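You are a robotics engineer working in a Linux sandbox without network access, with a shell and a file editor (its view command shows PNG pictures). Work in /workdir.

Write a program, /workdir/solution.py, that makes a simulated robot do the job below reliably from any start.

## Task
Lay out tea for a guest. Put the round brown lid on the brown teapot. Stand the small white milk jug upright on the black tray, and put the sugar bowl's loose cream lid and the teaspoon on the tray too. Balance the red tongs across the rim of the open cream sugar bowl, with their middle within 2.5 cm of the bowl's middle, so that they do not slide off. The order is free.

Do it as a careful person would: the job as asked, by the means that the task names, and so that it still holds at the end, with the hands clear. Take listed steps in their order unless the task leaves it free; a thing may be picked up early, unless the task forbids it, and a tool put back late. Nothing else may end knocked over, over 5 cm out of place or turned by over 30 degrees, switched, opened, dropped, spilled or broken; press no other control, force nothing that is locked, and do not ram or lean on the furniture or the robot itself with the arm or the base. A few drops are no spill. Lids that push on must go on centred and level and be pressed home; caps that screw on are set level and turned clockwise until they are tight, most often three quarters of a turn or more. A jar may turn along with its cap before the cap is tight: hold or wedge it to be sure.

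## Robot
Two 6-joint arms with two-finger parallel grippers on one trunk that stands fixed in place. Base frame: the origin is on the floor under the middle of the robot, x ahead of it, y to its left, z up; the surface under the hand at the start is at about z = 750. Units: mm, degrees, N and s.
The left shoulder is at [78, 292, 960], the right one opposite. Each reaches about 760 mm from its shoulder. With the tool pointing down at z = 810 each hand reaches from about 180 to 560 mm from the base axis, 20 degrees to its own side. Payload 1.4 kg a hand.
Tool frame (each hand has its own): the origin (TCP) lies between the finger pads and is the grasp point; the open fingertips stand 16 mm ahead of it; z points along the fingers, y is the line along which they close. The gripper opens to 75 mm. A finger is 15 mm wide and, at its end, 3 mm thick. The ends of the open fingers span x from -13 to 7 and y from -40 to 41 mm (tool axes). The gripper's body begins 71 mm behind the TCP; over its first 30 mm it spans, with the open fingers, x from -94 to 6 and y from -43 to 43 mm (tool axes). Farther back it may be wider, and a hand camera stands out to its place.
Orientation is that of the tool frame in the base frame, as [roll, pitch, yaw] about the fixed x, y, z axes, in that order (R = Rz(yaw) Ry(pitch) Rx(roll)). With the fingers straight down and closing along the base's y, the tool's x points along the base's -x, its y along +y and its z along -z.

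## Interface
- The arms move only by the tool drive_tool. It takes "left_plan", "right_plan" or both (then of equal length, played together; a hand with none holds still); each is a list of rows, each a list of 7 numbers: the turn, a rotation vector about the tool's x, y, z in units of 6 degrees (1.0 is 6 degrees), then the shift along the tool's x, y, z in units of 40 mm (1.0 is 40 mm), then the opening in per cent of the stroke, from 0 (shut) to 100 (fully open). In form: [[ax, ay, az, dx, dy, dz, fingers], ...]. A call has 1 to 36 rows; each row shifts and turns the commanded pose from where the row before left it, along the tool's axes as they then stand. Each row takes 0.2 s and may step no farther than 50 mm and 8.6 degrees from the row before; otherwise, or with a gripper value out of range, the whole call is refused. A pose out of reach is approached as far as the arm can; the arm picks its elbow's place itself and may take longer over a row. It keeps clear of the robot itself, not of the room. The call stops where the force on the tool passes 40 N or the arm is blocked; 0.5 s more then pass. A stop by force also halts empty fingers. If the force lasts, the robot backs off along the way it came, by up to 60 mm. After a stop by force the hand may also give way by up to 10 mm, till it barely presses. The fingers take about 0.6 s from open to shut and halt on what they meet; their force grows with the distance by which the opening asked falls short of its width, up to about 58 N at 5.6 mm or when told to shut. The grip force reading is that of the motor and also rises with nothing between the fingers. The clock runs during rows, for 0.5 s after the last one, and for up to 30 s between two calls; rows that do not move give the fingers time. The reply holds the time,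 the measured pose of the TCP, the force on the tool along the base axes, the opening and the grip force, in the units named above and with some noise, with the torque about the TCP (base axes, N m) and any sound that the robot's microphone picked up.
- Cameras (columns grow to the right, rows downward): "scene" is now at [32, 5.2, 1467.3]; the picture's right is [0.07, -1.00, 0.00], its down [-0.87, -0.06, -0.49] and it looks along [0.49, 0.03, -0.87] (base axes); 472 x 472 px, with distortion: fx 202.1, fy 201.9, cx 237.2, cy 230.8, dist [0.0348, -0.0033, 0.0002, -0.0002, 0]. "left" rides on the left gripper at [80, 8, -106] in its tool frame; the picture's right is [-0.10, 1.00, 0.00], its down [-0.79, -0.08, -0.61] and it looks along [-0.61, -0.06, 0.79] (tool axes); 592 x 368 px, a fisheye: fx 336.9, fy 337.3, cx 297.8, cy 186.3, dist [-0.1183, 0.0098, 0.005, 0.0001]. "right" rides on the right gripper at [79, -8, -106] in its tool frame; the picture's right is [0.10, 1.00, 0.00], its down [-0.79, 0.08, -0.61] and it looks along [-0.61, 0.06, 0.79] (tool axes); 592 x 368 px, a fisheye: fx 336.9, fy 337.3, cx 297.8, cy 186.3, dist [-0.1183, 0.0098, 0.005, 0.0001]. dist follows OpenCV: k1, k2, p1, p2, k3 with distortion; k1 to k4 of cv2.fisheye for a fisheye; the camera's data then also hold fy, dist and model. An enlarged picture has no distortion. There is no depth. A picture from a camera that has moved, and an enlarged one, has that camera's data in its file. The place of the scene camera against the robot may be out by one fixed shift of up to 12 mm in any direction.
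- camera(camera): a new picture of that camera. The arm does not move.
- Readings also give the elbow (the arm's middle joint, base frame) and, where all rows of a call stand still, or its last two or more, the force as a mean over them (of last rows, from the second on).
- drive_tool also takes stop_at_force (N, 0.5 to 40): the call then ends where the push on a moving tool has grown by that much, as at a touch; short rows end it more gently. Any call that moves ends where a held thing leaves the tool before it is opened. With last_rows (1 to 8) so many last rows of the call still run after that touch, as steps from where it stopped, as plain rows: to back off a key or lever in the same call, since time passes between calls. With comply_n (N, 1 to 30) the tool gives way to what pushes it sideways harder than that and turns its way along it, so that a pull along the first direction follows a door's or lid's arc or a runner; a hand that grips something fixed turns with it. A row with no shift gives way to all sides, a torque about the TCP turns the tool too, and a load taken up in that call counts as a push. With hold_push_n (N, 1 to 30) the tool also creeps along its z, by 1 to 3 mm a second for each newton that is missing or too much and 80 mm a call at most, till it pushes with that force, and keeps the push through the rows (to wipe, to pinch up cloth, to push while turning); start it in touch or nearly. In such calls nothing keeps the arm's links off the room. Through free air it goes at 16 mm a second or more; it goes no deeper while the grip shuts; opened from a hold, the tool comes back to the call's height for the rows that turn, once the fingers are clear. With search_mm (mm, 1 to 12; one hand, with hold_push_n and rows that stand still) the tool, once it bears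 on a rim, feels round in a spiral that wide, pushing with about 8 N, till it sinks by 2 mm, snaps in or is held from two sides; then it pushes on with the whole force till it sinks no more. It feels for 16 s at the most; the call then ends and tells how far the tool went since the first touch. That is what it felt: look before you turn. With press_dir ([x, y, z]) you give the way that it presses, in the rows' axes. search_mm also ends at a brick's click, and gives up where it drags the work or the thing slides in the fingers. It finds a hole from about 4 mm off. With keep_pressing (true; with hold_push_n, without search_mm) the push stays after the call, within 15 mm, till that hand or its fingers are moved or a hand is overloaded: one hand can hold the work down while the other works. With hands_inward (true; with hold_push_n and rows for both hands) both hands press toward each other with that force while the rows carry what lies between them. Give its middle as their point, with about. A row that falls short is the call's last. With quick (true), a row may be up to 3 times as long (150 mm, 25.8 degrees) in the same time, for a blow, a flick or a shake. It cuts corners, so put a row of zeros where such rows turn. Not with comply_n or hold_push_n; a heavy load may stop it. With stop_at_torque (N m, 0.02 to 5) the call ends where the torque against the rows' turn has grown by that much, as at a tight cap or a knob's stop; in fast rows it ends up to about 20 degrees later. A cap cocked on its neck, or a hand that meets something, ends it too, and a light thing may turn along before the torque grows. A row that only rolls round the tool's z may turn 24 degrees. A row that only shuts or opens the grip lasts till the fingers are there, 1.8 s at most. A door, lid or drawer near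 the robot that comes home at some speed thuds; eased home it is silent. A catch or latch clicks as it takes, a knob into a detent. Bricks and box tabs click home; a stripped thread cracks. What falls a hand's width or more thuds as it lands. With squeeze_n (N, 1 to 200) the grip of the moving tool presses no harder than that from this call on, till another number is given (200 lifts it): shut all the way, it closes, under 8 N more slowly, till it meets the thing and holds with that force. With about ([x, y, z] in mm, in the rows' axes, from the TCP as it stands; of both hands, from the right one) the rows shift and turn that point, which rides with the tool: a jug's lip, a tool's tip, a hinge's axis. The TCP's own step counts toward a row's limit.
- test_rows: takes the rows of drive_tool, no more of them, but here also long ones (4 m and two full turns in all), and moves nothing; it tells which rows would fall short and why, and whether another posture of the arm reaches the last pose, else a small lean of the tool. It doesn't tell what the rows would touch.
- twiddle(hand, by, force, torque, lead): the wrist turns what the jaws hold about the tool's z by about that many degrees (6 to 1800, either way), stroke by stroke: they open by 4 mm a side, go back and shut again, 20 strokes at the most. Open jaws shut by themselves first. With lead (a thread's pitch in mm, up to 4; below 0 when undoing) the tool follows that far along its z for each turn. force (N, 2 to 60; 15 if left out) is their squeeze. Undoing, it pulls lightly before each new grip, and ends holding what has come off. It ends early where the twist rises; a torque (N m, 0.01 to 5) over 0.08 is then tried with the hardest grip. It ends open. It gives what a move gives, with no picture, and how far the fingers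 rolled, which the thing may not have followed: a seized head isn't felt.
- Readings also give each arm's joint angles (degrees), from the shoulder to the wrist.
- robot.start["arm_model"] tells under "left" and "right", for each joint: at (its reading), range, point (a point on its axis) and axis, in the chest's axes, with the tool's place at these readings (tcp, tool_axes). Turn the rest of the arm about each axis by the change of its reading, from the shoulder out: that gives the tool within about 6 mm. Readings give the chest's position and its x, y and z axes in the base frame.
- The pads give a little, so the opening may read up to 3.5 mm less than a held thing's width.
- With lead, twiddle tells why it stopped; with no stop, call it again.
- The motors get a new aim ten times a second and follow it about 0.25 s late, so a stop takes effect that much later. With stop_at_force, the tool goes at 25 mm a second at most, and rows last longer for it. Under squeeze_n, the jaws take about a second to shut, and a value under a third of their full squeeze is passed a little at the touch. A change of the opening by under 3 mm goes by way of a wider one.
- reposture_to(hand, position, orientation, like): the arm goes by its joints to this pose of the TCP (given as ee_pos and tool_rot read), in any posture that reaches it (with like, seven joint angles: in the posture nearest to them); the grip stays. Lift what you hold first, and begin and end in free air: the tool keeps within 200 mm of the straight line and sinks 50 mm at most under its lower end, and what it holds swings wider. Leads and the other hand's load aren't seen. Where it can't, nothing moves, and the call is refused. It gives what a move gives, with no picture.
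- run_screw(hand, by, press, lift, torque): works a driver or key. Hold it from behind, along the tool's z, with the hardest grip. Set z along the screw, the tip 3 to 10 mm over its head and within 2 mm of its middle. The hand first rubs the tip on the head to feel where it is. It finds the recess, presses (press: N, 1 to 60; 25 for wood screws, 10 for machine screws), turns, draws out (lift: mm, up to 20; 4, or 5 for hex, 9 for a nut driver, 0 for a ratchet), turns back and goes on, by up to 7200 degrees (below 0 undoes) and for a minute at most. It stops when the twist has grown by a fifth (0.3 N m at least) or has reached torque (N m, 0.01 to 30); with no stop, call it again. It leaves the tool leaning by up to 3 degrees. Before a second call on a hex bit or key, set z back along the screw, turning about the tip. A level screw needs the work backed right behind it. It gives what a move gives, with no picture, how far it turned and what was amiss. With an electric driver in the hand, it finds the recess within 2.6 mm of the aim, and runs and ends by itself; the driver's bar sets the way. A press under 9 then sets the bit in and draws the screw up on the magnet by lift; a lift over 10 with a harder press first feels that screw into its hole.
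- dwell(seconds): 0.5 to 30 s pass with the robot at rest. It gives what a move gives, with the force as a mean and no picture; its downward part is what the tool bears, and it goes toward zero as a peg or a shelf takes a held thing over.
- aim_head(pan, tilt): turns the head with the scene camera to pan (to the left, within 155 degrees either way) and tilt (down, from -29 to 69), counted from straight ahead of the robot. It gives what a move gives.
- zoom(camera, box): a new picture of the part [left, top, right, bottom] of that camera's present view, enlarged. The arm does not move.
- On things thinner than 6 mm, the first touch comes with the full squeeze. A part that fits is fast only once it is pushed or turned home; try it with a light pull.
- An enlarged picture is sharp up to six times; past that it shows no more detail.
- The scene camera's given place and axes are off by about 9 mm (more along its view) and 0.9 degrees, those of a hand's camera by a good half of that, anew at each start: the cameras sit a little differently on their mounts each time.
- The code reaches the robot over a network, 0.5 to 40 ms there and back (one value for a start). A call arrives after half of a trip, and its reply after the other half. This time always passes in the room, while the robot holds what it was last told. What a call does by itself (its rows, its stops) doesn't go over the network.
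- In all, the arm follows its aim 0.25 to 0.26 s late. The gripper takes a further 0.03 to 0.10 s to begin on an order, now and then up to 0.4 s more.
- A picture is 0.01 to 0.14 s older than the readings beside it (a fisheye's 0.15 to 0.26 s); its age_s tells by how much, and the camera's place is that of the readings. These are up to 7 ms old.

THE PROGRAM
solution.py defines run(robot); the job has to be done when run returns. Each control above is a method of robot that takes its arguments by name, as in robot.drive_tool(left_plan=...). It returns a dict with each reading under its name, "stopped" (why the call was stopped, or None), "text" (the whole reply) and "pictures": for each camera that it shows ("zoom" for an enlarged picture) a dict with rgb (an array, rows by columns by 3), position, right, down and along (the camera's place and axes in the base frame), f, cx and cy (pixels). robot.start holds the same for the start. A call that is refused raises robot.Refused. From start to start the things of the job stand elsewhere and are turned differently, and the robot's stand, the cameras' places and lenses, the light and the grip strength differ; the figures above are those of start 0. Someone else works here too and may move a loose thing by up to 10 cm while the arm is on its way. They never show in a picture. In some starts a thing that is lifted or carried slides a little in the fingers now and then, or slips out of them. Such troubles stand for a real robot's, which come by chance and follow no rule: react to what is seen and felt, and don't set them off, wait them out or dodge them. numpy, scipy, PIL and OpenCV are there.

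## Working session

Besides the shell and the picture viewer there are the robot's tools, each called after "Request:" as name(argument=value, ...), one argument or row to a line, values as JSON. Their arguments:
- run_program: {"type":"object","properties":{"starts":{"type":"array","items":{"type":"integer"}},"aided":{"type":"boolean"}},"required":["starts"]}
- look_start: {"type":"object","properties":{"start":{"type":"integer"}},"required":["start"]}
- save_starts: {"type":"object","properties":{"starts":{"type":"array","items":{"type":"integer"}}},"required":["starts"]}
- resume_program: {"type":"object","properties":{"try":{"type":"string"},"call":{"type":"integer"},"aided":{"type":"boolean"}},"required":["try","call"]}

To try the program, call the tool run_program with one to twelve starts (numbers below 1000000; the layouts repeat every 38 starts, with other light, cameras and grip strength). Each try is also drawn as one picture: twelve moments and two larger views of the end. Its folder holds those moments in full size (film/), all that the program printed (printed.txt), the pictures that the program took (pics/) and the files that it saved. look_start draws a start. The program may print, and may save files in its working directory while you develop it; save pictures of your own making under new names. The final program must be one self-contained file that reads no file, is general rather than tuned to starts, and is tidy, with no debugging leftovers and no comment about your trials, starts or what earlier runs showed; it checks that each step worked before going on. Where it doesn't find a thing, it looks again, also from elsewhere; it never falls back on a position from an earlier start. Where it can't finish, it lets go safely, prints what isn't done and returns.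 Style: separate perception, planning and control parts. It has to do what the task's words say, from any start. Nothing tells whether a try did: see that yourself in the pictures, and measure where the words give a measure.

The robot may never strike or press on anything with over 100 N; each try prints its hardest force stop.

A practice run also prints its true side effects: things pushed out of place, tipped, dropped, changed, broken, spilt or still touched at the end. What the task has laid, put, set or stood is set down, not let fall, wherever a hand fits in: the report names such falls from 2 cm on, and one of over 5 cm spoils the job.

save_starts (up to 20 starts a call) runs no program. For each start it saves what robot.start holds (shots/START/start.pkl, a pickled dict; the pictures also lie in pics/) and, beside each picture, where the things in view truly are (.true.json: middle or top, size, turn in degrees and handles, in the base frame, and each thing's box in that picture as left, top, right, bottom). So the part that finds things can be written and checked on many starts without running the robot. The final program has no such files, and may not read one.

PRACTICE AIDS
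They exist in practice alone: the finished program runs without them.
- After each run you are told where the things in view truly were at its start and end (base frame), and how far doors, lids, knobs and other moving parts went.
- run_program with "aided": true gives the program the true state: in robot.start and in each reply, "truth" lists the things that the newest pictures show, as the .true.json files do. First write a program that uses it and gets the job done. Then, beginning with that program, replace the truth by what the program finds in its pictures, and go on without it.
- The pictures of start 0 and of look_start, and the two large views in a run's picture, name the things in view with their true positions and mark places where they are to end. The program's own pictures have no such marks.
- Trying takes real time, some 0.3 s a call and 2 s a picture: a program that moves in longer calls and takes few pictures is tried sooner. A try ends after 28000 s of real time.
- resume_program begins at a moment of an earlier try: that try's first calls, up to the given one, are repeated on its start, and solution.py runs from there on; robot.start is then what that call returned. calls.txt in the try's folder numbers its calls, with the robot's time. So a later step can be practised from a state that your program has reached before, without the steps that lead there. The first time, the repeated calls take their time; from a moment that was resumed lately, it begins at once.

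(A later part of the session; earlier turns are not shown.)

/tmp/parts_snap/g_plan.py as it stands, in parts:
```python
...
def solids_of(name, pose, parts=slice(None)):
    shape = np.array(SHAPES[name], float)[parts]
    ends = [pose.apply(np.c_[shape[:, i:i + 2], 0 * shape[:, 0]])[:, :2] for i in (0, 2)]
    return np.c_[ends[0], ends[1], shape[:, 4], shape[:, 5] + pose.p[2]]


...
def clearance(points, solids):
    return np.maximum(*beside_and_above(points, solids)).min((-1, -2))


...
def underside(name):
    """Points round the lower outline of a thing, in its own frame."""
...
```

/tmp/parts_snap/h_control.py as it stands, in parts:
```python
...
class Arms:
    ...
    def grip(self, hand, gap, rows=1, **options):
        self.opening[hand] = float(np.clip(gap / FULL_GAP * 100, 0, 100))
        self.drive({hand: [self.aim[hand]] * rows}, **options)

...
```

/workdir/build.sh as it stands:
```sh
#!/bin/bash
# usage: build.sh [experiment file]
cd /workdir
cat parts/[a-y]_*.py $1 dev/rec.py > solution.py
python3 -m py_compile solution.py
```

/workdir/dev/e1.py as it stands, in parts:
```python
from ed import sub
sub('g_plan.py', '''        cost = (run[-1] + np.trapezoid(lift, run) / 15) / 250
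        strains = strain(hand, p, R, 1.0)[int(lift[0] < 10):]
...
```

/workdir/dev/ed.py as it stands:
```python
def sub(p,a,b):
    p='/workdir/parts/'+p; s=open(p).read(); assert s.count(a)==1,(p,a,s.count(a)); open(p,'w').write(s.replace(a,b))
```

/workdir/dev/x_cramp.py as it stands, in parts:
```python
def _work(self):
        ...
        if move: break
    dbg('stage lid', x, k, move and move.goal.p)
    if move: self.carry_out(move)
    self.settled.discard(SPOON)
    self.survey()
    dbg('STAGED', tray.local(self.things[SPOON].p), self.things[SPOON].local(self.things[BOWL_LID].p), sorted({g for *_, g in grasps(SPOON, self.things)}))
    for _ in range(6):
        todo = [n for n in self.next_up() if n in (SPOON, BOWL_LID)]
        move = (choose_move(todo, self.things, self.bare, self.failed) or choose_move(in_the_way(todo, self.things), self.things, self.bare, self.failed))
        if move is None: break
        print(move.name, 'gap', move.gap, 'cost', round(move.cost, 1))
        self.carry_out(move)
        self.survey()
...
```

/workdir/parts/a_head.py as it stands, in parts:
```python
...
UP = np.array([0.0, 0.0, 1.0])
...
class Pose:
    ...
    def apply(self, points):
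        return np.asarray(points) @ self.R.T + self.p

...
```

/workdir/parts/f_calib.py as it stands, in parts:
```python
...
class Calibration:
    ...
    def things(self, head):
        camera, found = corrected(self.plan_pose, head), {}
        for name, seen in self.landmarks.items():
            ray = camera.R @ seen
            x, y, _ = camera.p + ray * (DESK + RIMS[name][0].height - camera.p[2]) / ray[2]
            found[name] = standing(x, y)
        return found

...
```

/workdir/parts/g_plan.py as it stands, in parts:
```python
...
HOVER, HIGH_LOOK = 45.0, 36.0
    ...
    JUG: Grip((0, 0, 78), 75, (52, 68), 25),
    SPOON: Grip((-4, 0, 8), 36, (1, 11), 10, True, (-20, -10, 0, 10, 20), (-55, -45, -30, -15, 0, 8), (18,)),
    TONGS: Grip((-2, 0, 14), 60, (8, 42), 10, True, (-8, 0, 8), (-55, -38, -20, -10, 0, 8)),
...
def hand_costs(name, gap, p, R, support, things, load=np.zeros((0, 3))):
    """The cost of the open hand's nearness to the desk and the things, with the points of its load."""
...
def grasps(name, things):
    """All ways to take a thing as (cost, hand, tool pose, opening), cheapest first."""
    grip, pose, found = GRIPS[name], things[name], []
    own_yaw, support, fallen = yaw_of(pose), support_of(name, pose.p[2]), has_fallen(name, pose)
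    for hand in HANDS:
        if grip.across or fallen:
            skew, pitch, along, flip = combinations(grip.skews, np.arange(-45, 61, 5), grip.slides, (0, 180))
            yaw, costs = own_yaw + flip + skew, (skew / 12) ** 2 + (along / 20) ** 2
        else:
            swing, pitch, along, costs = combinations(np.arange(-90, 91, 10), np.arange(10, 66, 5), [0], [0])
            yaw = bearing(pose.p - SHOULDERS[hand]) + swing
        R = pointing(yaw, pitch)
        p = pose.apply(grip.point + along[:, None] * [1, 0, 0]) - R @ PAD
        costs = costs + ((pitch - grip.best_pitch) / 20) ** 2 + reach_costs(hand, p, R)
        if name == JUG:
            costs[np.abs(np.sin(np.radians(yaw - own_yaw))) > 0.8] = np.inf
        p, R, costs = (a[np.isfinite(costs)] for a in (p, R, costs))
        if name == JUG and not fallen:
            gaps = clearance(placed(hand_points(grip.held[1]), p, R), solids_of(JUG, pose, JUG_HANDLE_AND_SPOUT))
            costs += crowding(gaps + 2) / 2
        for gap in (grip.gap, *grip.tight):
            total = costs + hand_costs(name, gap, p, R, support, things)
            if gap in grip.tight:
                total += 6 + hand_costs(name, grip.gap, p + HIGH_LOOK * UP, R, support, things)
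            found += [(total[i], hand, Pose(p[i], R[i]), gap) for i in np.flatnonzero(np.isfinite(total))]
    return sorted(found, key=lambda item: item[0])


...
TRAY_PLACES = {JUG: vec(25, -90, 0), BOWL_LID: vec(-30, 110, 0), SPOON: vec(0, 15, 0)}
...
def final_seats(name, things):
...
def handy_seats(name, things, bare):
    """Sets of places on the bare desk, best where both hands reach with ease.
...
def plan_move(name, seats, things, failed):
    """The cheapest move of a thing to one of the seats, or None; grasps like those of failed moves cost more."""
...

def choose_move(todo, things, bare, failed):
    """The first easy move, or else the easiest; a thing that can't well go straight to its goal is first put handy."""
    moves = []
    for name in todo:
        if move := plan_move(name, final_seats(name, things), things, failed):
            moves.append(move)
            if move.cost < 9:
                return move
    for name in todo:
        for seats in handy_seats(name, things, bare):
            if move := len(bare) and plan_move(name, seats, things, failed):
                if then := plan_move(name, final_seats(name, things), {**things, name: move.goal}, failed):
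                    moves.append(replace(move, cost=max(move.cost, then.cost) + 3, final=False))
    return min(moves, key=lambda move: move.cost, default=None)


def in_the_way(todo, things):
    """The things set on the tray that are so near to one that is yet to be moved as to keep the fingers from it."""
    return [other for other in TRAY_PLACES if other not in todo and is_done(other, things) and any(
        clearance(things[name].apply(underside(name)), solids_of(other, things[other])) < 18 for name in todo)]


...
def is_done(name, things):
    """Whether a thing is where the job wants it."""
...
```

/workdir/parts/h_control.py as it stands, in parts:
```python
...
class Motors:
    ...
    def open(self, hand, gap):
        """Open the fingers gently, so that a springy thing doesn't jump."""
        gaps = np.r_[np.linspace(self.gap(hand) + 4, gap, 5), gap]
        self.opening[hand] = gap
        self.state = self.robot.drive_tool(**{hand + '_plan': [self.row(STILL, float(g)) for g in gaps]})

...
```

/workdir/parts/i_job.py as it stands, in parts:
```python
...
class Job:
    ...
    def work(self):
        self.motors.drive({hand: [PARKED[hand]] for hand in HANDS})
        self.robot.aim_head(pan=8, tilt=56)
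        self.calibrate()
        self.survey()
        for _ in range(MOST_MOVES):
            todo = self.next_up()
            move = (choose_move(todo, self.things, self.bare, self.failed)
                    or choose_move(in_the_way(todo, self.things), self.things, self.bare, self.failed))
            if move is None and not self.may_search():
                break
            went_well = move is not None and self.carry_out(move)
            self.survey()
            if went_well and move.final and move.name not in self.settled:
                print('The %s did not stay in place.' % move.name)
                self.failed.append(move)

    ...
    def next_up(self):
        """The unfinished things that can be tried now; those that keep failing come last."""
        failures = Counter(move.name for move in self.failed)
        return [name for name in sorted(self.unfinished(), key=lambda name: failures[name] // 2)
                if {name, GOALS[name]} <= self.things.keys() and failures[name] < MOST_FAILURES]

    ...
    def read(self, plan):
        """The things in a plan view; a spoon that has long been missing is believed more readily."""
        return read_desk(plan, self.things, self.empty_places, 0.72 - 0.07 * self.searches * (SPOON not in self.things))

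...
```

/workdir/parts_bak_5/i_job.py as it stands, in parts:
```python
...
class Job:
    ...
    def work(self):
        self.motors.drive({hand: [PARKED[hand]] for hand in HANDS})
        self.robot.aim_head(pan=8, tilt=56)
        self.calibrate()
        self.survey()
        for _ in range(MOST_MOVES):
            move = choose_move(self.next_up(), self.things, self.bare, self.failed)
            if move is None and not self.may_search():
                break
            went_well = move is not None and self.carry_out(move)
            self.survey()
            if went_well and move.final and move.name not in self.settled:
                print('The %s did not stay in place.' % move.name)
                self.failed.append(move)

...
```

```bash
cd /workdir/dev && python3 - <<'E'
from ed import sub
sub('g_plan.py', "(-55, -45, -30, -15, 0, 8), (18,)),", "(-55, -45, -30, -15, 0, 8), (18, 12)),")
sub('g_plan.py', "total += 6 + hand_costs(name, grip.gap, p + HIGH_LOOK * UP, R, support, things)", "total += 1.5 * (grip.gap / gap) ** 2 + hand_costs(name, grip.gap, p + HIGH_LOOK * UP, R, support, things)")
E
cd /workdir; awk 'length>120' parts/*.py | grep -v dbg; cat parts/h_control.py
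```

```text
                total += 1.5 * (grip.gap / gap) ** 2 + hand_costs(name, grip.gap, p + HIGH_LOOK * UP, R, support, things)


# ======================================================================================
# Control
# ======================================================================================

class Setback(Exception):
    """A step did not go as planned; the desk is to be looked at afresh."""


class Hindrance(Setback):
    """A hand did not get where it was sent."""


class Motors:
    """Turns paths into drive rows and keeps track of what each hand was last told; poses are motor readings."""

    def __init__(self, robot):
        self.robot = robot
        self.state = robot.start
        self.aim = {hand: self.reading(hand) for hand in HANDS}
        self.opening = dict.fromkeys(HANDS, FULL_GAP)

    def reading(self, hand):
        R = Rotation.from_euler('xyz', self.state[hand + '_tool_rot'], degrees=True).as_matrix()
        return Pose(vec(*self.state[hand + '_ee_pos']), R)

    def gap(self, hand):
        return self.state[hand + '_finger_gap']

    def give(self, hand):
        """How far the hand is from its command."""
        return self.reading(hand).p - self.aim[hand].p

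    def row(self, change, opening):
        return [*(rotvec_of(change.R) / 6).tolist(), *(change.p / 40).tolist(), 100 * min(opening / FULL_GAP, 1.0)]

    def rows(self, hand, path, step):
        rows, now = [], self.aim[hand]
        for goal in path:
            count = max(np.linalg.norm(goal.p - now.p) / step, now.angle_to(goal) / min(7.5, step / 3), 1)
            for left in range(int(np.ceil(count)), 0, -1):
                after = now.toward(goal, 1 / left)
                rows.append(self.row(now.inverse() @ after, self.opening[hand]))
                now = after
        return rows

    def drive(self, paths, step=40.0, **options):
        """Move hands through poses, at most `step` mm a row. True if nothing cut the move short."""
        plans = {hand: self.rows(hand, path, step) for hand, path in paths.items()}
        length = max(map(len, plans.values()))
        for hand, rows in plans.items():
            rows += [self.row(STILL, self.opening[hand])] * (length - len(rows))
        for first in range(0, length, 36):
            self.state = self.robot.drive_tool(**{hand + '_plan': rows[first:first + 36]
                                                  for hand, rows in plans.items()}, **options)
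            if self.state['stopped'] or 'short by' in self.state['text']:
                dbg('      stop:', self.state['stopped'] or self.state['text'][self.state['text'].index('short by') - 100:][:250])
                self.aim.update({hand: self.reading(hand) for hand in paths})
                return False
        self.aim.update({hand: path[-1] for hand, path in paths.items()})
        return True

    def shut(self, hand, force):
        self.opening[hand] = 0.0
        self.drive({hand: [self.aim[hand]]}, squeeze_n=force)

    def open(self, hand, gap):
        """Open the fingers gently, so that a springy thing doesn't jump."""
        gaps = np.r_[np.linspace(self.gap(hand) + 4, gap, 5), gap]
        self.opening[hand] = gap
        self.state = self.robot.drive_tool(**{hand + '_plan': [self.row(STILL, float(g)) for g in gaps]})

    def wait(self, seconds=0.5):
        self.state = self.robot.dwell(seconds=seconds)


# How far friction alone may hold a sinking hand above its command.
FREE_GIVE = 12.0
PARKED = {'left': Pose(vec(220, 480, 1000), pointing(45, 0)), 'right': Pose(vec(220, -480, 1000), pointing(-45, 0))}


class Arm:
    """One arm, moved in true coordinates. `load` names the thing it holds, and `held` is its pose in tool axes."""

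    def __init__(self, motors, hand):
        self.motors, self.hand = motors, hand
        self.model = ArmModel(hand)
        self.load = self.held = self.grip = None

    def where(self):
        return self.model.true(self.motors.reading(self.hand))

    def drive(self, path, step, **options):
        whole = self.motors.drive({self.hand: path}, step, **options)
        self.check_load()
        return whole

    def holds_well(self):
        return self.grip.held[0] < self.motors.gap(self.hand) < self.grip.held[1]

    def holds_anything(self):
        self.motors.wait(1.5)
        return bool(self.load) or (self.motors.opening[self.hand] == 0 and self.motors.gap(self.hand) > 2)

    def check_load(self):
        if self.load and not self.holds_well():
            self.load = None
            raise Setback('the fingers have lost their hold')

    def follow(self, path, step):
        """Move through poses, allowing for as much sag as the arm has now."""
        sag = max(-self.motors.give(self.hand)[2], 0) * bool(self.load)
        if not self.drive([self.model.reading_for(pose).shifted(sag * UP) for pose in path], step):
            raise Hindrance('the %s arm was stopped' % self.hand)

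    def swing(self, reading):
        """Go round the shoulder to a pose, high above the things."""
        p, R = sweep(self.hand, self.motors.aim[self.hand], reading, 0, 7)
        self.drive([Pose(*pose) for pose in zip(p[1:], R[1:])], 40)

    def travel(self, goal, things):
        """Move the empty hand to a place over a pose; where its reach allows, higher than anything may stand."""
        for solids in (np.r_[obstacles(things), ANYWHERE], obstacles(things)):
            if way := route(self.hand, self.where(), goal, hand_points(FULL_GAP), solids, 35):
                return self.follow(way[1][:-1:2], 45)
        raise Hindrance('there is no way for the %s hand' % self.hand)

    def withdraw(self, things):
        try:
            self.travel(self.model.true(PARKED[self.hand]), things)
        except Hindrance:
            now = self.motors.reading(self.hand)
            inward = unit(level(SHOULDERS[self.hand] - now.p))
            self.drive([now.shifted(max(950 - now.p[2], 0) * (UP + 0.4 * inward))], 20)
            self.swing(PARKED[self.hand])

    def nudge(self, want, down, gain=0.7):
        """One small step down that also steers towards a reading. Returns how far the hand sank."""
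        now, aim = self.motors.reading(self.hand), self.motors.aim[self.hand]
        dbg('    nudge', want.p - now.p, now.p - aim.p, down, self.motors.state[self.hand + '_wrist_force'])
        twist = turn(0.7 * gain * rotvec_of(want.R @ now.R.T))
        step = Pose(aim.p + gain * level(want.p - now.p) - down * UP, twist @ aim.R)
        if span(aim.p - now.p) > 25 or not self.drive([step], 15):
            raise Hindrance('the %s hand met something' % self.hand)
        return now.p[2] - self.motors.reading(self.hand).p[2]

    def approach(self, goal, tolerance, step):
        """Get over a pose and to its height in small steps, making up for the joints' give as it shows.

        The joints are soft, so a touch shows as the hand falling behind its command.
        """
        want, behind = self.model.reading_for(goal), -6.0
        if not within_reach(self.hand, want):
            raise Hindrance('the %s hand does not reach that far' % self.hand)
        for _ in range(30):
            miss = self.motors.reading(self.hand).p - want.p
            stuck = behind > 11 and self.motors.give(self.hand)[2] > FREE_GIVE
            if stuck or (span(miss) < tolerance and -3 < miss[2] < 1.5 * tolerance):
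                break
            down = np.clip(0.8 * miss[2], -step, step * (span(miss) < 2 * tolerance + 1))
            sunk = self.nudge(want, down)
            behind = 0.0 if sunk > down / 2 > 1 else max(behind + down - max(sunk, 0), -6)
        if np.linalg.norm(self.motors.reading(self.hand).p - want.p) > 2 * tolerance + 5:
            raise Hindrance('the %s hand could not get there' % self.hand)

    def creep(self, goal, step=4.0, deepest=18.0):
        """Lower the hand, steered over a pose, till it bears lightly on something. Returns its height over the pose.

        Friction too holds the hand back for a moment, so it has to fall further behind where no touch is expected.
        """
        want, behind = self.model.reading_for(goal), -6.0
        for _ in range(80):
            above, give = self.motors.reading(self.hand).p[2] - want.p[2], self.motors.give(self.hand)
            touches = behind > 4 if above < 5 else behind > 9 and give[2] > FREE_GIVE
            if touches or span(give) > 16 or above < -deepest:
                break
            sunk = self.nudge(want, step, 0.7 * (behind < 4))
            behind = 0.0 if sunk > step / 2 else behind + step - sunk
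        return self.where().p[2] - goal.p[2]

    def relax(self):
        """Stop pressing, without moving."""
        now, aim = self.motors.reading(self.hand), self.motors.aim[self.hand]
        self.drive([Pose(vec(*now.p[:2], max(aim.p[2], now.p[2])), aim.R)], 15)

    def slide(self, by):
        """Shift the hand sideways as far as that takes no force to speak of."""
        self.relax()
        want = self.motors.reading(self.hand).shifted(by)
        for _ in range(4):
            self.nudge(want, 0)

    def rise(self, by):
        """Go straight up: steered at first, while the joints' friction turns round and things are still near."""
        goal = self.where().shifted(by * UP)
        with suppress(Hindrance):
            self.approach(self.where().shifted(min(by, 24) * UP), 4, 7)
        rest = max(goal.p[2] - self.where().p[2], 0)
        self.drive([drawn_in(self.hand, self.motors.aim[self.hand].shifted(rest * UP))], 15)

    def grasp(self, name, pose):
        self.grip, self.held = GRIPS[name], gripped(name, self.where(), pose)
        came_with = self.motors.opening[self.hand]
        self.motors.shut(self.hand, 55 if has_fallen(name, pose) else 30)
        dbg('gap', self.motors.gap(self.hand))
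        if not self.holds_well():
            self.let_go(came_with)
            raise Setback('the fingers have not taken a proper hold')
        self.load = name

    def let_go(self, gap=None):
        self.load = None
        self.relax()
        self.motors.open(self.hand, gap or self.grip.gap)


# Middles and half widths of the enlarged pictures that cover the desk.
TILES = [(310, y, 215) for y in (-390, -90, 210, 510)] + [(640, y, 225) for y in (-300, 0, 280, 540)]
DESK_AREA = (178, 900), (-560, 720)


class Cameras:
    """Takes pictures and turns them into views from where the cameras truly are."""

    def __init__(self, robot, motors):
        self.robot, self.motors = robot, motors
        self.head = np.zeros(6)
        self.mounts = {hand: motors.reading(hand).inverse() @ View(robot.start['pictures'][hand]).pose
                       for hand in HANDS}

    def desk(self):
        """A plan view of the whole desk from the head."""
        whole = View(self.robot.camera(camera='scene')['pictures']['scene'])
        views, size = [whole], vec(*whole.rgb.shape[1::-1])
        for x, y, half in TILES:
            half *= whole.focal[0] / np.linalg.norm(vec(x, y, DESK) - whole.pose.p)
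            middle = np.clip(whole.project(vec(x, y, DESK)), half + 1, size - half - 1)
            box = np.r_[middle - half, middle + half].tolist()
            views.append(View(self.robot.zoom(camera='scene', box=box)['pictures']['zoom']))
            match_exposure(views[-1], whole)
        camera = corrected(whole.pose, self.head)
        return plan_view([view.seen_from(camera) for view in views], camera.p, *DESK_AREA)

    def raw_look(self, hand):
        self.motors.wait()
        return Look(hand, self.motors.reading(hand), View(self.robot.camera(camera=hand)['pictures'][hand]))

    def look(self, arm):
        look = self.raw_look(arm.hand)
        hide_gripper(look.view, arm.model.mount, self.motors.gap(arm.hand))
        return look.view.seen_from(arm.model.camera(look.reading))


def in_tool_axes(view, arm):
    return view.seen_from(arm.where().inverse() @ view.pose)
```

```bash
cd /workdir/dev && python3 - <<'E'
from ed import sub
sub('g_plan.py', "                total += 1.5 * (grip.gap / gap) ** 2 + hand_costs(name, grip.gap, p + HIGH_LOOK * UP, R, support, things)", "                total += 1.5 * (grip.gap / gap) ** 2\n                total += hand_costs(name, grip.gap, p + HIGH_LOOK * UP, R, support, things)")
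E
cd /workdir; ./build.sh dev/x_cramp.py
```

```text
(no output)
```

Request:
run_program(
  starts=[1033,1036,1030,1047],
)

```text
start 1033: the program ran to its end; ended at 225 s after 231 calls; force stops 0; side effects: none; picture: runs/060_start1033/film.png
truly, at the start (base frame, mm): teapot lid middle [502.0, 160.0, 770.0], turned -60.0 degrees; teapot middle [590.0, 328.0, 797.0], turned -176.0 degrees; milk jug middle [586.0, -112.0, 800.0], turned 93.0 degrees; tea tray top [350.0, -253.0, 755.0], turned -82.0 degrees; sugar bowl lid middle [623.0, 120.0, 768.0], turned 124.0 degrees; teaspoon middle [314.0, -35.0, 757.0], turned -2.0 degrees; tongs middle [343.0, 251.0, 765.0], turned -90.0 degrees; sugar bowl middle [292.0, 64.0, 782.0], turned 113.0 degrees; leather tray middle [350.0, -253.0, 761.0], turned -82.0 degrees; top desk drawer middle [459.0, 30.0, 613.0], slid to 0.0 (shut 0.0, open 360.0)
truly, at the end (base frame, mm): teapot lid middle [502.0, 160.0, 770.0], turned -60.0 degrees; teapot middle [590.0, 328.0, 797.0], turned -176.0 degrees; milk jug middle [586.0, -112.0, 800.0], turned 93.0 degrees; tea tray top [350.0, -252.0, 755.0], turned -82.0 degrees; sugar bowl lid middle [315.0, -163.0, 773.0], turned 79.0 degrees; teaspoon middle [354.0, -249.0, 762.0], turned 11.0 degrees; tongs middle [343.0, 251.0, 765.0], turned -90.0 degrees; sugar bowl middle [292.0, 64.0, 782.0], turned 113.0 degrees; leather tray middle [350.0, -252.0, 761.0], turned -82.0 degrees; tea bag middle [547.0, -560.0, 760.0]
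truly, parts that move: top desk drawer slides from 0 (shut) to 360 (open) mm: 0 at the start, 0 to 0 on the way, 0 at the end; kettle lid button slides from 0 (shut) to 3 (open) mm: -0 at the start, -0 to -0 on the way, -0 at the end; kettle lid turns from 0 (shut) to 80 (open) degrees: 0 at the start, 0 to 0 on the way, 0 at the end; kettle switch turns from 0 (shut) to 14 (open) degrees: 0 at the start, 0 to 0 on the way, 0 at the end; desk light switch rocker turns from -7 (shut) to 7 (open) degrees: 7 at the start, 7 to 7 on the way, 7 at the end; middle desk drawer slides from 0 (shut) to 360 (open) mm: 0 at the start, 0 to 0 on the way, 0 at the end
teaspoon gap 18 cost 19.5
Not done: teapot lid; milk jug; tongs.

start 1036: the program ran to its end; ended at 408 s after 270 calls; force stops 0; side effects: none; picture: runs/060_start1036/film.png
truly, at the start (base frame, mm): teapot lid middle [576.0, 179.0, 770.0], turned 115.0 degrees; teapot middle [577.0, 350.0, 797.0], turned 0.0 degrees; milk jug middle [538.0, -68.0, 800.0], turned 94.0 degrees; tea tray top [332.0, -256.0, 755.0], turned 97.0 degrees; sugar bowl lid middle [535.0, 68.0, 768.0], turned -79.0 degrees; teaspoon middle [404.0, 21.0, 757.0], turned 93.0 degrees; tongs middle [379.0, 464.0, 765.0], turned -90.0 degrees; sugar bowl middle [312.0, 206.0, 782.0], turned 9.0 degrees; leather tray middle [332.0, -256.0, 761.0], turned 97.0 degrees; top desk drawer middle [409.0, 80.0, 613.0], slid to 0.0 (shut 0.0, open 360.0); stoneware cup middle [719.0, 187.0, 785.0], turned 111.0 degrees; stoneware cup middle [719.0, 275.0, 785.0], turned 44.0 degrees
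truly, at the end (base frame, mm): teapot lid middle [576.0, 179.0, 770.0], turned 115.0 degrees; teapot middle [577.0, 350.0, 797.0], turned 0.0 degrees; milk jug middle [538.0, -68.0, 800.0], turned 94.0 degrees; tea tray top [332.0, -256.0, 755.0], turned 97.0 degrees; sugar bowl lid middle [299.0, -172.0, 773.0], turned -115.0 degrees; teaspoon middle [306.0, -123.0, 762.0], turned 6.0 degrees; tongs middle [379.0, 464.0, 765.0], turned -90.0 degrees; sugar bowl middle [312.0, 206.0, 782.0], turned 9.0 degrees; leather tray middle [332.0, -256.0, 761.0], turned 97.0 degrees; tea bag middle [497.0, -510.0, 760.0]; tea bag middle [560.0, -508.0, 760.0]; bamboo dish middle [560.0, -508.0, 757.0], turned -89.0 degrees; mobile phone middle [563.0, 579.0, 755.0], turned -84.0 degrees
truly, parts that move: top desk drawer slides from 0 (shut) to 360 (open) mm: 0 at the start, 0 to 0 on the way, 0 at the end; kettle lid turns from 0 (shut) to 80 (open) degrees: 0 at the start, 0 to 0 on the way, 0 at the end; kettle switch turns from 0 (shut) to 14 (open) degrees: 0 at the start, 0 to 0 on the way, 0 at the end; kettle lid button slides from 0 (shut) to 3 (open) mm: -0 at the start, -0 to -0 on the way, -0 at the end; desk light switch rocker turns from -7 (shut) to 7 (open) degrees: 7 at the start, 7 to 7 on the way, 7 at the end; middle desk drawer slides from 0 (shut) to 360 (open) mm: 0 at the start, 0 to 0 on the way, 0 at the end; earbud case lid turns from 0 (shut) to 100 (open) degrees: -0 at the start, -0 to -0 on the way, -0 at the end
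teaspoon gap 12 cost 40.2
Moving the teaspoon: the hand camera does not find the teaspoon.
teaspoon gap 18 cost 35.8
Moving the teaspoon: the hand camera does not find the teaspoon.
Not done: teapot lid; teaspoon; milk jug; tongs.

start 1030: the program ran to its end; ended at 227 s after 234 calls; force stops 0; side effects: none; picture: runs/060_start1030/film.png
truly, at the start (base frame, mm): teapot lid middle [543.0, 207.0, 770.0], turned -59.0 degrees; teapot middle [583.0, 436.0, 797.0], turned -60.0 degrees; milk jug middle [558.0, -10.0, 800.0], turned 0.0 degrees; tea tray top [377.0, -231.0, 755.0], turned -92.0 degrees; sugar bowl lid middle [579.0, 92.0, 768.0], turned -21.0 degrees; teaspoon middle [397.0, 38.0, 757.0], turned 168.0 degrees; tongs middle [384.0, 453.0, 765.0], turned -90.0 degrees; sugar bowl middle [327.0, 227.0, 782.0], turned -96.0 degrees; leather tray middle [377.0, -231.0, 761.0], turned -92.0 degrees; top desk drawer middle [459.0, 130.0, 613.0], slid to 0.0 (shut 0.0, open 360.0)
truly, at the end (base frame, mm): teapot lid middle [543.0, 207.0, 770.0], turned -59.0 degrees; teapot middle [533.0, 417.0, 797.0], turned -58.0 degrees; milk jug middle [558.0, -10.0, 800.0], turned 0.0 degrees; tea tray top [377.0, -231.0, 755.0], turned -92.0 degrees; sugar bowl lid middle [366.0, -147.0, 773.0], turned -63.0 degrees; teaspoon middle [388.0, -230.0, 762.0], turned -169.0 degrees; tongs middle [384.0, 453.0, 765.0], turned -90.0 degrees; sugar bowl middle [327.0, 227.0, 782.0], turned -96.0 degrees; leather tray middle [377.0, -231.0, 761.0], turned -92.0 degrees; tea bag middle [547.0, -460.0, 760.0]
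truly, parts that move: top desk drawer slides from 0 (shut) to 360 (open) mm: 0 at the start, 0 to 0 on the way, 0 at the end; kettle lid turns from 0 (shut) to 80 (open) degrees: 0 at the start, 0 to 0 on the way, 0 at the end; kettle switch turns from 0 (shut) to 14 (open) degrees: 0 at the start, 0 to 0 on the way, 0 at the end; desk light switch rocker turns from -7 (shut) to 7 (open) degrees: 7 at the start, 7 to 7 on the way, 7 at the end; kettle lid button slides from 0 (shut) to 3 (open) mm: -0 at the start, -0 to -0 on the way, -0 at the end; middle desk drawer slides from 0 (shut) to 360 (open) mm: 0 at the start, 0 to 0 on the way, 0 at the end
teaspoon gap 18 cost 26.7
Not done: teapot lid; milk jug; tongs.

start 1047: the program ran to its end; ended at 234 s after 238 calls; force stops 0; side effects: none; picture: runs/060_start1047/film.png
truly, at the start (base frame, mm): teapot lid middle [522.0, 122.0, 770.0], turned -20.0 degrees; teapot middle [641.0, 298.0, 797.0], turned 91.0 degrees; milk jug middle [558.0, -110.0, 800.0], turned 0.0 degrees; tea tray top [410.0, -320.0, 755.0], turned -90.0 degrees; sugar bowl lid middle [634.0, 5.0, 768.0], turned -54.0 degrees; teaspoon middle [392.0, -20.0, 757.0], turned 168.0 degrees; tongs middle [414.0, 349.0, 765.0], turned -90.0 degrees; sugar bowl middle [381.0, 79.0, 782.0], turned -161.0 degrees; leather tray middle [410.0, -320.0, 761.0], turned -90.0 degrees; top desk drawer middle [459.0, 30.0, 613.0], slid to 0.0 (shut 0.0, open 360.0)
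truly, at the end (base frame, mm): teapot lid middle [522.0, 122.0, 770.0], turned -20.0 degrees; teapot middle [641.0, 298.0, 797.0], turned 91.0 degrees; milk jug middle [558.0, -110.0, 800.0], turned 0.0 degrees; tea tray top [410.0, -320.0, 755.0], turned -90.0 degrees; sugar bowl lid middle [458.0, -230.0, 773.0], turned -90.0 degrees; teaspoon middle [401.0, -300.0, 762.0], turned 179.0 degrees; tongs middle [414.0, 349.0, 765.0], turned -90.0 degrees; sugar bowl middle [381.0, 79.0, 782.0], turned -161.0 degrees; leather tray middle [410.0, -320.0, 761.0], turned -90.0 degrees; tea bag middle [547.0, -560.0, 760.0]
truly, parts that move: top desk drawer slides from 0 (shut) to 360 (open) mm: 0 at the start, 0 to 0 on the way, 0 at the end; kettle lid turns from 0 (shut) to 80 (open) degrees: 0 at the start, 0 to 0 on the way, 0 at the end; kettle switch turns from 0 (shut) to 14 (open) degrees: 0 at the start, 0 to 0 on the way, 0 at the end; desk light switch rocker turns from -7 (shut) to 7 (open) degrees: 7 at the start, 7 to 7 on the way, 7 at the end; kettle lid button slides from 0 (shut) to 3 (open) mm: -0 at the start, -0 to -0 on the way, -0 at the end; middle desk drawer slides from 0 (shut) to 360 (open) mm: 0 at the start, 0 to 0 on the way, 0 at the end
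teaspoon gap 18 cost 20.4
Not done: teapot lid; milk jug; tongs.
```

```bash
cd /workdir/dev && python3 - <<'E'
from ed import sub
sub('g_plan.py', '''def choose_move(todo, things, bare, failed):
    """The first easy move, or else the easiest; a thing that can't well go straight to its goal is first put handy."""
    moves = []''', '''def in_the_way(name, things):
    """The things set on the tray that are so near to a thing as to keep the fingers from it."""
    return [other for other in TRAY_PLACES if other != name and is_done(other, things)
            and clearance(things[name].apply(underside(name)), solids_of(other, things[other])) < 18]


def choose_move(todo, things, bare, failed):
    """The first easy move, or else the easiest.

    A thing that can't well go straight to its goal is first put handy, or has a neighbour moved out of its way.
    """
    moves = []''')
sub('g_plan.py', '''        for seats in handy_seats(name, things, bare):
            if move := len(bare) and plan_move(name, seats, things, failed):
                if then := plan_move(name, final_seats(name, things), {**things, name: move.goal}, failed):
                    moves.append(replace(move, cost=max(move.cost, then.cost) + 3, final=False))
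    return min(moves, key=lambda move: move.cost, default=None)


def in_the_way(todo, things):
    """The things set on the tray that are so near to one that is yet to be moved as to keep the fingers from it."""
    return [other for other in TRAY_PLACES if other not in todo and is_done(other, things) and any(
        clearance(things[name].apply(underside(name)), solids_of(other, things[other])) < 18 for name in todo)]
''', '''        first_steps = [(name, seats) for seats in handy_seats(name, things, bare) if len(bare)]
        first_steps += [(other, final_seats(other, things)) for other in in_the_way(name, things)]
        for first, seats in first_steps:
            if move := plan_move(first, seats, things, failed):
                if then := plan_move(name, final_seats(name, things), {**things, first: move.goal}, failed):
                    moves.append(replace(move, cost=max(move.cost, then.cost) + 3, final=first != name))
    return min(moves, key=lambda move: move.cost, default=None)
''')
sub('i_job.py', '''            todo = self.next_up()
            move = (choose_move(todo, self.things, self.bare, self.failed)
                    or choose_move(in_the_way(todo, self.things), self.things, self.bare, self.failed))
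''', '''            move = choose_move(self.next_up(), self.things, self.bare, self.failed)
''')
s=open('x_cramp.py').read()
s=s.replace("(choose_move(todo, self.things, self.bare, self.failed) or choose_move(in_the_way(todo, self.things), self.things, self.bare, self.failed))","choose_move(todo, self.things, self.bare, self.failed)")
open('x_cramp.py','w').write(s)
E
cd /workdir; awk 'length>120' parts/*.py | grep -v dbg; ./build.sh dev/x_cramp.py; grep -n "STAGED\|MOVE\|SETBACK\|survey" runs/060_start1036/dbg.txt | cut -c1-330; cat parts/e_scene.py
```

```text
8:50 50.7 survey 8 37 {'tray': [332.9, -258.4, 750.0, 96.0], 'sugar bowl': [316.9, 206.9, 750.0, 0.0], 'milk jug': [540.3, -89.7, 750.0, 93.0], 'sugar bowl lid': [538.3, 65.0, 750.0, 0.0], 'teapot': [588.5, 347.6, 750.0, 3.0], 'teapot lid': [580.9, 175.6, 750.0, 0.0], 'tongs': [379.6, 466.9, 750.0, -90.6], 'teaspoon': [405.6, 20
10:50 50.7 MOVE teaspoon right 10.46 True 36 10.0 [405.74  14.71 767.85] [ 307.91 -125.01  755.  ]
62:115 118.7 survey 8 54 {'tray': [332.9, -258.9, 750.0, 96.0], 'sugar bowl': [316.9, 206.9, 750.0, 0.0], 'milk jug': [540.3, -90.0, 750.0, 93.0], 'sugar bowl lid': [538.4, 65.0, 750.0, 0.0], 'teapot': [588.5, 347.5, 750.0, 3.0], 'teapot lid': [580.8, 175.6, 750.0, 0.0], 'tongs': [379.6, 467.1, 750.0, -90.6], 'teaspoon': [305.7,
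64:115 118.7 MOVE sugar bowl lid left 11.53 True 50 25.0 [534.58  66.88 789.06] [ 296.02 -172.03  755.  ]
118:179 181.9 survey 8 55 {'tray': [332.9, -258.2, 750.0, 96.0], 'sugar bowl': [316.9, 207.0, 750.0, 0.0], 'milk jug': [540.3, -90.0, 750.0, 93.0], 'sugar bowl lid': [297.4, -171.0, 755.0, 0.0], 'teapot': [588.5, 347.6, 750.0, 3.0], 'teapot lid': [580.8, 175.7, 750.0, 0.0], 'tongs': [379.6, 466.9, 750.0, -90.6], 'teaspoon': [305
119:179 181.9 STAGED [138.57  12.72   5.  ] [-12.74 -48.11   0.  ] [12]
120:179 181.9 MOVE teaspoon left 40.21 False 12 15.0 [ 259.53 -126.19  772.66] [390.  30. 750.]
131:193 208.3 SETBACK the hand camera does not find the teaspoon
139:211 223.5 survey 8 56 {'tray': [332.4, -255.6, 750.0, 96.0], 'sugar bowl': [316.9, 207.0, 750.0, 0.0], 'milk jug': [540.3, -89.9, 750.0, 93.0], 'sugar bowl lid': [297.4, -171.0, 755.0, 0.0], 'teapot': [588.5, 347.7, 750.0, 3.0], 'teapot lid': [580.8, 175.7, 750.0, 0.0], 'tongs': [379.6, 467.1, 750.0, -90.6], 'teaspoon': [305
140:211 223.5 MOVE teaspoon left 35.8 False 18 15.0 [ 259.59 -126.77  772.66] [390.  30. 750.]
147:220 246.4 SETBACK the hand camera does not find the teaspoon
155:238 261.6 survey 7 55 {'tray': [332.7, -257.1, 750.0, 96.0], 'sugar bowl': [316.9, 206.9, 750.0, 0.0], 'milk jug': [540.3, -90.1, 750.0, 93.0], 'sugar bowl lid': [297.8, -172.4, 755.0, 0.0], 'teapot': [588.5, 347.5, 750.0, 3.0], 'teapot lid': [580.8, 175.6, 750.0, 0.0], 'tongs': [379.6, 466.9, 750.0, -90.6]}


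# ---- The whole desk ----

# The height at which each thing that may stand on the tray shows best.
SEEN_AT = {JUG: 98.6, BOWL_LID: 8.0, POT_LID: 8.0, SPOON: 8.0, TONGS: 17.0}


def at_level(view, name, pose, z):
    """The pose of a thing seen at `pose` if it truly stands at height z."""
    x, y, _ = view.at_height(view.project(pose.apply(SEEN_AT[name] * UP)), z + SEEN_AT[name])[0]
    return Pose(vec(x, y, z), pose.R)


def still_at(plan, name, guess, reach=12, before=()):
    """The pose of a round thing that a plan view shows near a guess, or None."""
    seen = guess and not has_fallen(name, guess) and sight_close(plan, name, guess, reach, 0.0, 0.0, before)
    return standing(*seen.pose.p) if seen and seen.support > 0.55 else None


def find_teapot(plan, known):
    """The teapot's pose and whether its lid is on it; the pose is None if it isn't found."""
    if pose := find_round(plan, TEAPOT):
        return pose, False
    blobs = peaks(plan.layer('brown', 25), 2, 90)
    guesses = [standing(*plan.at_height(pixel, DESK + 55)[0, :2]) for pixel in blobs]
    for guess in filter(None, [known] + guesses):
        lid = lid_on(guess)
        pose = still_at(plan, POT_LID, lid, 20) or still_at(plan, TEAPOT, guess, 20, [(POT_LID, lid)])
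        if pose and has_colour(plan, POT_LID, lid_on(teapot := standing(*pose.p[:2])), 8):
            return teapot, True
    return None, False


def desk_outline(plan):
    """The convex outline, in pixels, of the largest desk-coloured patch of a plan view."""
    grey = (np.abs(plan.layer('red')) < 0.12) & (np.abs(plan.layer('blue')) < 0.2)
    plain = cv2.erode((plan.valid & grey & (plan.layer('light') > -0.45)).astype(np.uint8), np.ones((7, 7)))
    patches = cv2.findContours(plain, cv2.RETR_EXTERNAL, cv2.CHAIN_APPROX_SIMPLE)[0]
    return cv2.convexHull(max(patches, key=cv2.contourArea, default=np.zeros((1, 1, 2), np.int32)))


def misses_at(pose, doubts):
    """How often a close look has shown a place to be empty."""
    return sum(span(pose.p - place) < 25 for place in doubts)


def find_spoon(plan, things, known, doubts, least):
    """The likeliest spoon that scores at least `least`, or None.

    It lies on the desk or the tray, clear of the other things, with like ground on both sides. The place
    where it last was speaks for it; the places in `doubts`, which a close look has shown empty, against it.
    """
    others, desk, best = obstacles(things, TRAY), desk_outline(plan), None
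    found = STENCILS[SPOON].search(plan, DESK, np.arange(0, 360, 5.0), count=10)
    if known:
        found.append(STENCILS[SPOON].refine(plan, at_level(plan, SPOON, known, DESK), 20, 12))
    for pose, score in found:
        ground = [np.nan_to_num(plan.values('light', pose.apply(line((-60, y, 0), (10, y, 0), 15)))) for y in (-10, 10)]
        score -= 0.3 * min(abs(np.median(ground[0] - ground[1])), 1)
        score += 0.15 * bool(known and span(pose.p - known.p) < 25)
        score -= 0.2 * misses_at(pose, doubts)
        lies = (cv2.pointPolygonTest(desk, plan.project(pose.p).tolist(), True) > 8
                or (TRAY in things and on_tray(things[TRAY], pose.p)))
        if score > least and lies and clearance(pose.apply(line((-60, 0, 0), (60, 0, 0), 13)), others) > -2:
            best, least = pose, score
    dbg('  spoon', least)
    return best


def rest_spoon(plan, pose, tray):
    """The pose of a spoon that was found as if it lay on the desk, though it may lie on the tray or over its rim."""
    found = []
    for balance in (-5.5, 25.5):
        guess = pose
        for reach in (16, 6):
            guess, score = STENCILS[SPOON].refine(plan, spoon_at_rest(guess, tray, balance), reach, 8)
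        found.append((score, guess))
    return max(found, key=lambda item: item[0])[1]


def find_tray(plan, known):
    """The likeliest tray, or None; the place where it last was speaks for it."""
    found = [(score + 0.15 * bool(known and span(pose.p - known.p) < 25), pose)
             for pose, score in STENCILS[TRAY].search(plan, DESK, np.arange(0, 180, 4.0), shrink=4)]
    score, pose = max(found, key=lambda item: item[0])
    return pose if score > 0.55 else None


def find_tongs(plan, things):
    pose, score = STENCILS[TONGS].search(plan, DESK, np.arange(0, 360, 7.5))[0]
    if score < 0.35:
        return None
    raised = at_level(plan, TONGS, pose, DESK + TONGS_SEAT)
    if BOWL in things and span(raised.p - things[BOWL].p) < 55:
        pose, score = STENCILS[TONGS].refine(plan, raised, 12, 5)
    dbg('  tongs', score)
    return pose


def jug_votes(plan, pose, shifts, spread):
    """How well a plan view bears out the jug's outlines, with china between its flanks, for each shift of a pose."""
    points, normals = flank_contour(FLANKS[JUG], pose.local(plan.pose.p))
    if len(points) < 20:
        return np.zeros(len(shifts))
    flanks = pose.apply(points) + shifts[:, None]
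    inside, outside = (sample(plan.layer('china'), plan.project(flanks + by * normals @ pose.R.T)) for by in (-7, 5))
    edges = weighted_mean(plan, plan.layer('edges', spread), flanks, edge_weights(plan, pose, points, normals))
    return 0.2 * np.mean(inside - outside, -1) + 0.4 * edges + 0.4 * agreement(plan, JUG, pose, (), shifts, spread)


def find_fallen_jug(plan, things, doubts):
    """The pose of a jug that lies or, less likely, leans on its handle; or None. Its x axis points down."""
    others = [plan.project(rim_centre(name, things[name])) for name in (RIMS.keys() - {JUG}) & things.keys()]
    shifts = block(np.arange(-36, 37, 4), np.arange(-36, 37, 4), [0])
    axes = [yawed(yaw) @ turn([0, tilt, 0]) for yaw in range(0, 360, 12) for tilt in (42, 76, JUG_TILT)]
    best, least = None, 0.52
    for pixel in peaks(plan.layer('china', 14) - plan.layer('china', 45), 6, 60):
        guesses = [Pose(plan.at_height(pixel, DESK + 42)[0] - R @ JUG_BELLY, R) for R in axes]
        votes = np.array([jug_votes(plan, guess, shifts, 2.0) for guess in guesses])
        for i in np.argsort(-votes.max(1))[:5]:
            pose = fit_round(plan, JUG, guesses[i].shifted(shifts[votes[i].argmax()]), 2.0, 8.0, True).pose
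            score = jug_votes(plan, pose, np.zeros((1, 3)), 0.7)[0] - 0.06 * (pose.R[2, 2] > 0.5)
            apart = all(span(other - plan.project(pose.apply(JUG_BELLY))) > 45 for other in others)
            if score > least and apart and not misses_at(pose, doubts):
                best, least = pose, score
    dbg('  fallen', least, best and best.p, best and best.R[:, 2])
    return best


def read_desk(plan, known, doubts, least):
    """The poses of all things of the job that a plan view shows; `known` tells where they last were."""
    things, plain = {}, plan.without('scarlet')
    if tray := find_tray(plan, known.get(TRAY)):
        things[TRAY] = tray
    for name in (BOWL, JUG, BOWL_LID):
        others = [pose for other, pose in things.items() if pose and other != TRAY]
        things[name] = still_at(plain, name, known.get(name)) or find_round(plain, name, others)
    things[TEAPOT], covered = find_teapot(plan, known.get(TEAPOT))
    things[POT_LID] = lid_on(things[TEAPOT]) if covered else find_round(plan, POT_LID)
    things = {name: pose for name, pose in things.items() if pose}
    for name in YAW_STENCILS.keys() & things.keys():
        things[name] = standing(*things[name].p, find_yaw(plan, name, things[name].p))
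    if (JUG not in things or misses_at(things[JUG], doubts)) and (jug := find_fallen_jug(plan, things, doubts)):
        things[JUG] = jug
    if tongs := find_tongs(plan, things):
        things[TONGS] = tongs
    if spoon := find_spoon(plan, things, known.get(SPOON), doubts, least):
        things[SPOON] = rest_spoon(plan, spoon, tray) if tray else spoon
    for name in (SEEN_AT.keys() - {SPOON}) & things.keys():
        if tray and things[name].p[2] < TRAY_FLOOR and on_tray(tray, things[name].p):
            things[name] = at_level(plan, name, things[name], TRAY_FLOOR)
    return things


def bare_places(plan):
    """Places on the near part of the desk round which a plan view shows nothing but the desk."""
    places = block(np.arange(300, 541, 30), np.arange(-150, 301, 30), [DESK])
    patch = np.r_[25 * ROUND[::6], 50 * ROUND[::3], 75 * ROUND[::2]] + places[:, None]
    limits = {'light': 0.6, 'red': 0.12, 'blue': 0.2}
    odd = sum(np.abs(plan.values(layer, patch)) > limit for layer, limit in limits.items())
    return places[(odd > 0).mean(1) < 0.05]


# ---- Close looks ----

def sight_tipped(view, name, place, reach):
    """A lid that may lie askew, as on the edge of the teapot's opening or on another thing."""
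    guesses = [standing(*place)] + [Pose(place + 4 * UP, turn(16 * axis)) for axis in ROUND[::9]]
    return max((sight_close(view, name, guess, reach, 4.0, 4.0) for guess in guesses), key=lambda seen: seen.support)


def close_plan(view, name, guess):
    """A hand view of a flat thing, redrawn as if from above."""
    x, y, z = guess.p
    plan = plan_view([view], view.pose.p, (x - 130, x + 130), (y - 130, y + 130), z=z + SEEN_AT[name])
    plan.valid = cv2.erode(plan.valid.astype(np.uint8), np.ones((5, 5))) > 0
    return plan


def locate(view, name, things, reach, before=()):
    """The pose of a thing within about `reach` mm of its known place in a hand view, or None."""
    guess = things[name]
    if support_of(name, guess.p[2]) == TEAPOT:
        seen = sight_tipped(view, name, lid_on(things[TEAPOT]).p, 12)
        return seen.pose if seen.support > 0.35 else None
    if has_fallen(name, guess):
        seen = sight_close(view, name, guess, reach, 6.0, 6.0)
        dbg('  locate fallen', seen.support, seen.pose.apply(78 * UP) - guess.apply(78 * UP), seen.pose.R[:, 2])
        return seen.pose if seen.support > 0.35 else None
    if name in RIMS:
        view = view.without('scarlet')
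        seen = sight_close(view, name, guess, reach, 4.0, 0.5, before)
        pose = guess.shifted(rim_centre(name, seen.pose) - rim_centre(name, guess))
        dbg('  locate', name, seen.support, pose.p - guess.p, seen.pose.R[:2, 2])
        if name in LIDS and seen.support < 0.7:
            tipped = sight_tipped(view, name, guess.p, reach)
            dbg('  tipped', tipped.support, tipped.pose.p - guess.p, tipped.pose.R[:2, 2])
            if tipped.support > max(seen.support + 0.12, 0.55):
                return tipped.pose
        return pose if seen.support > 0.45 else None
    swing = reach / (7 if lies_flat(guess) else 3)
    pose, score = STENCILS[name].refine(close_plan(view, name, guess), guess, reach, swing)
    dbg('  locate', name, score, pose.p - guess.p, wrap(bearing(pose.R[:, 0]) - bearing(guess.R[:, 0])))
    return pose if score > (0.4 if name == SPOON else 0.3) else None


def tongs_on_side(view, guess):
    """The pose of the tongs if a hand view shows them standing on one arm, or else None."""
    pose, score = TONGS_ON_SIDE.refine(close_plan(view, TONGS, guess), guess, 30, 10)
    dbg('  on side', score)
    return pose if score > 0.5 else None


def grazing_error(tool):
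    """How much nearer the teapot's opening seems than it is, where a flat hand sees it nearly edge on."""
    return 7 * ramp(np.degrees(np.arcsin(-tool.R[2, 0])), 46, 61)


def lid_is_seated(view, teapot):
    """Whether a hand view shows the lid level and, across the line of sight, where it sits on the teapot."""
    lid = sight_tipped(view, POT_LID, lid_on(teapot).p, 12)
    pot = sight_close(view, TEAPOT, teapot, 10, 3.0, 0.5, [(POT_LID, lid.pose)])
    centre = rim_centre(POT_LID, lid.pose)
    off = np.cross(centre - rim_centre(POT_LID, lid_on(pot.pose)), unit(centre - view.pose.p))
    tilt = np.degrees(np.arccos(lid.pose.R[2, 2]))
    dbg('  check lid', lid.support, tilt, pot.support, np.linalg.norm(off))
    return bool(lid.support > 0.35 and tilt < 4 and tilt + np.linalg.norm(off) < 7)


def tray_is_at(view, tray, place, before):
    """Whether the tray's sides near a place are where expected, as far as the things in `before` leave them in view."""
    brightness = blur(view.rgb.mean(2), 2)
    for outward in heading(vec(0, 90, 180, 270)):
        edge = (outward + np.linspace(-0.8, 0.8, 17)[:, None] * np.cross(UP, outward)) * [*TRAY_HALF, 0]
        probes = tray.apply(edge + vec(-20 * outward + 10 * UP, 20 * outward, 20 * outward + 20 * UP)[:, None])
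        pixels = view.project(probes)
        shown = view.shows(pixels).all(0) & (span(tray.apply(edge) - place) < 150)
        shown &= clearance(probes[1][:, None], ROBOT_BASE) > 15
        for other in before:
            shown &= ~hidden_by(*other, view.pose.p, probes.reshape(-1, 3), 4.0).reshape(3, -1).any(0)
        inside, *outside = sample(brightness, pixels)[:, shown]
        dbg('  tray', shown.sum(), np.sum(np.max(outside, 0) > 1.5 * inside + 8))
        if shown.sum() > 4 and np.mean(np.max(outside, 0) > 1.5 * inside + 8) < 0.3:
            return False
    return True


# ---- Things in the hand; views and poses are in tool axes ----

def pivoted(held, angle):
    """A held thing's pose once it has turned between the pads."""
    R = turn([0, angle, 0])
    return Pose(PAD - R @ PAD, R) @ held


def round_in_hand(view, name, held):
    """How a round thing sits in the hand now, turned or slid down; as before if the view doesn't tell.

    A rim fits a slight tilt nearly as well as none, so a turn must fit clearly better to be believed. The jug's rim
    shows almost edge on and says least about its tilt.
    """
    def caution(turn):
        return 0.02 * turn if name == JUG else 0.06 * ramp(turn, 0, 4) + 0.002 * turn

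    reach, rise = (6, 2.0) if name == JUG else (10, 5.0)
    slides, leans = ((0, 7, 14, 21), [0.5]) if name == JUG else ([0], (0.5, 5.0))
    rated = [(agreement(view, name, held)[0] + 0.04, held)]
    for angle, slide, lean in zip(*combinations(np.arange(-24, 25, 8), slides, leans)):
        seen = sight_close(view, name, pivoted(held.shifted(-slide * held.R[:, 2]), angle), reach, rise, lean)
        if seen.support > 0.45:
            rated.append((seen.support - caution(seen.pose.angle_to(held)) - 0.005 * slide, seen.pose))
    dbg('  held', *[a for r, p in [max(rated, key=lambda item: item[0])] for a in (r, p.apply(GRIPS[name].point), 'tilt', rotvec_of(p.R @ held.R.T))])
    return max(rated, key=lambda item: item[0])[1]


def tongs_in_hand(view, first, held):
    """How the squeezed tongs sit in the hand now, given the view and their pose from when they were grasped."""
    def red_along(view, pose):
        pixels = view.project(pose.apply(strip))
        red = sample(view.layer('red, not brown'), pixels).max(0)
        return np.where(pixels[..., 1].min(0) > 0, red, np.nan)

    def slid(angle, x, z):
        return pivoted(held, angle).shifted(vec(x, 0, z))

    strip = block(np.arange(-120, 121, 1.5), np.arange(-12, 13, 2), [18]).reshape(13, -1, 3)
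    red, best = red_along(first, held), np.zeros(3)
    for step in (3, 1):
        slides = best + step * block(np.arange(-12, 13), np.arange(-4, 5), np.arange(-2, 4))
        misfits = vec(*[np.nanmean((red_along(view, slid(*slide)) - red) ** 2) for slide in slides])
        best = slides[np.argmin(misfits + slides**2 @ [2e-5, 1e-4, 2e-4])]
    dbg('  held', best, misfits.min())
    return slid(*best)
```

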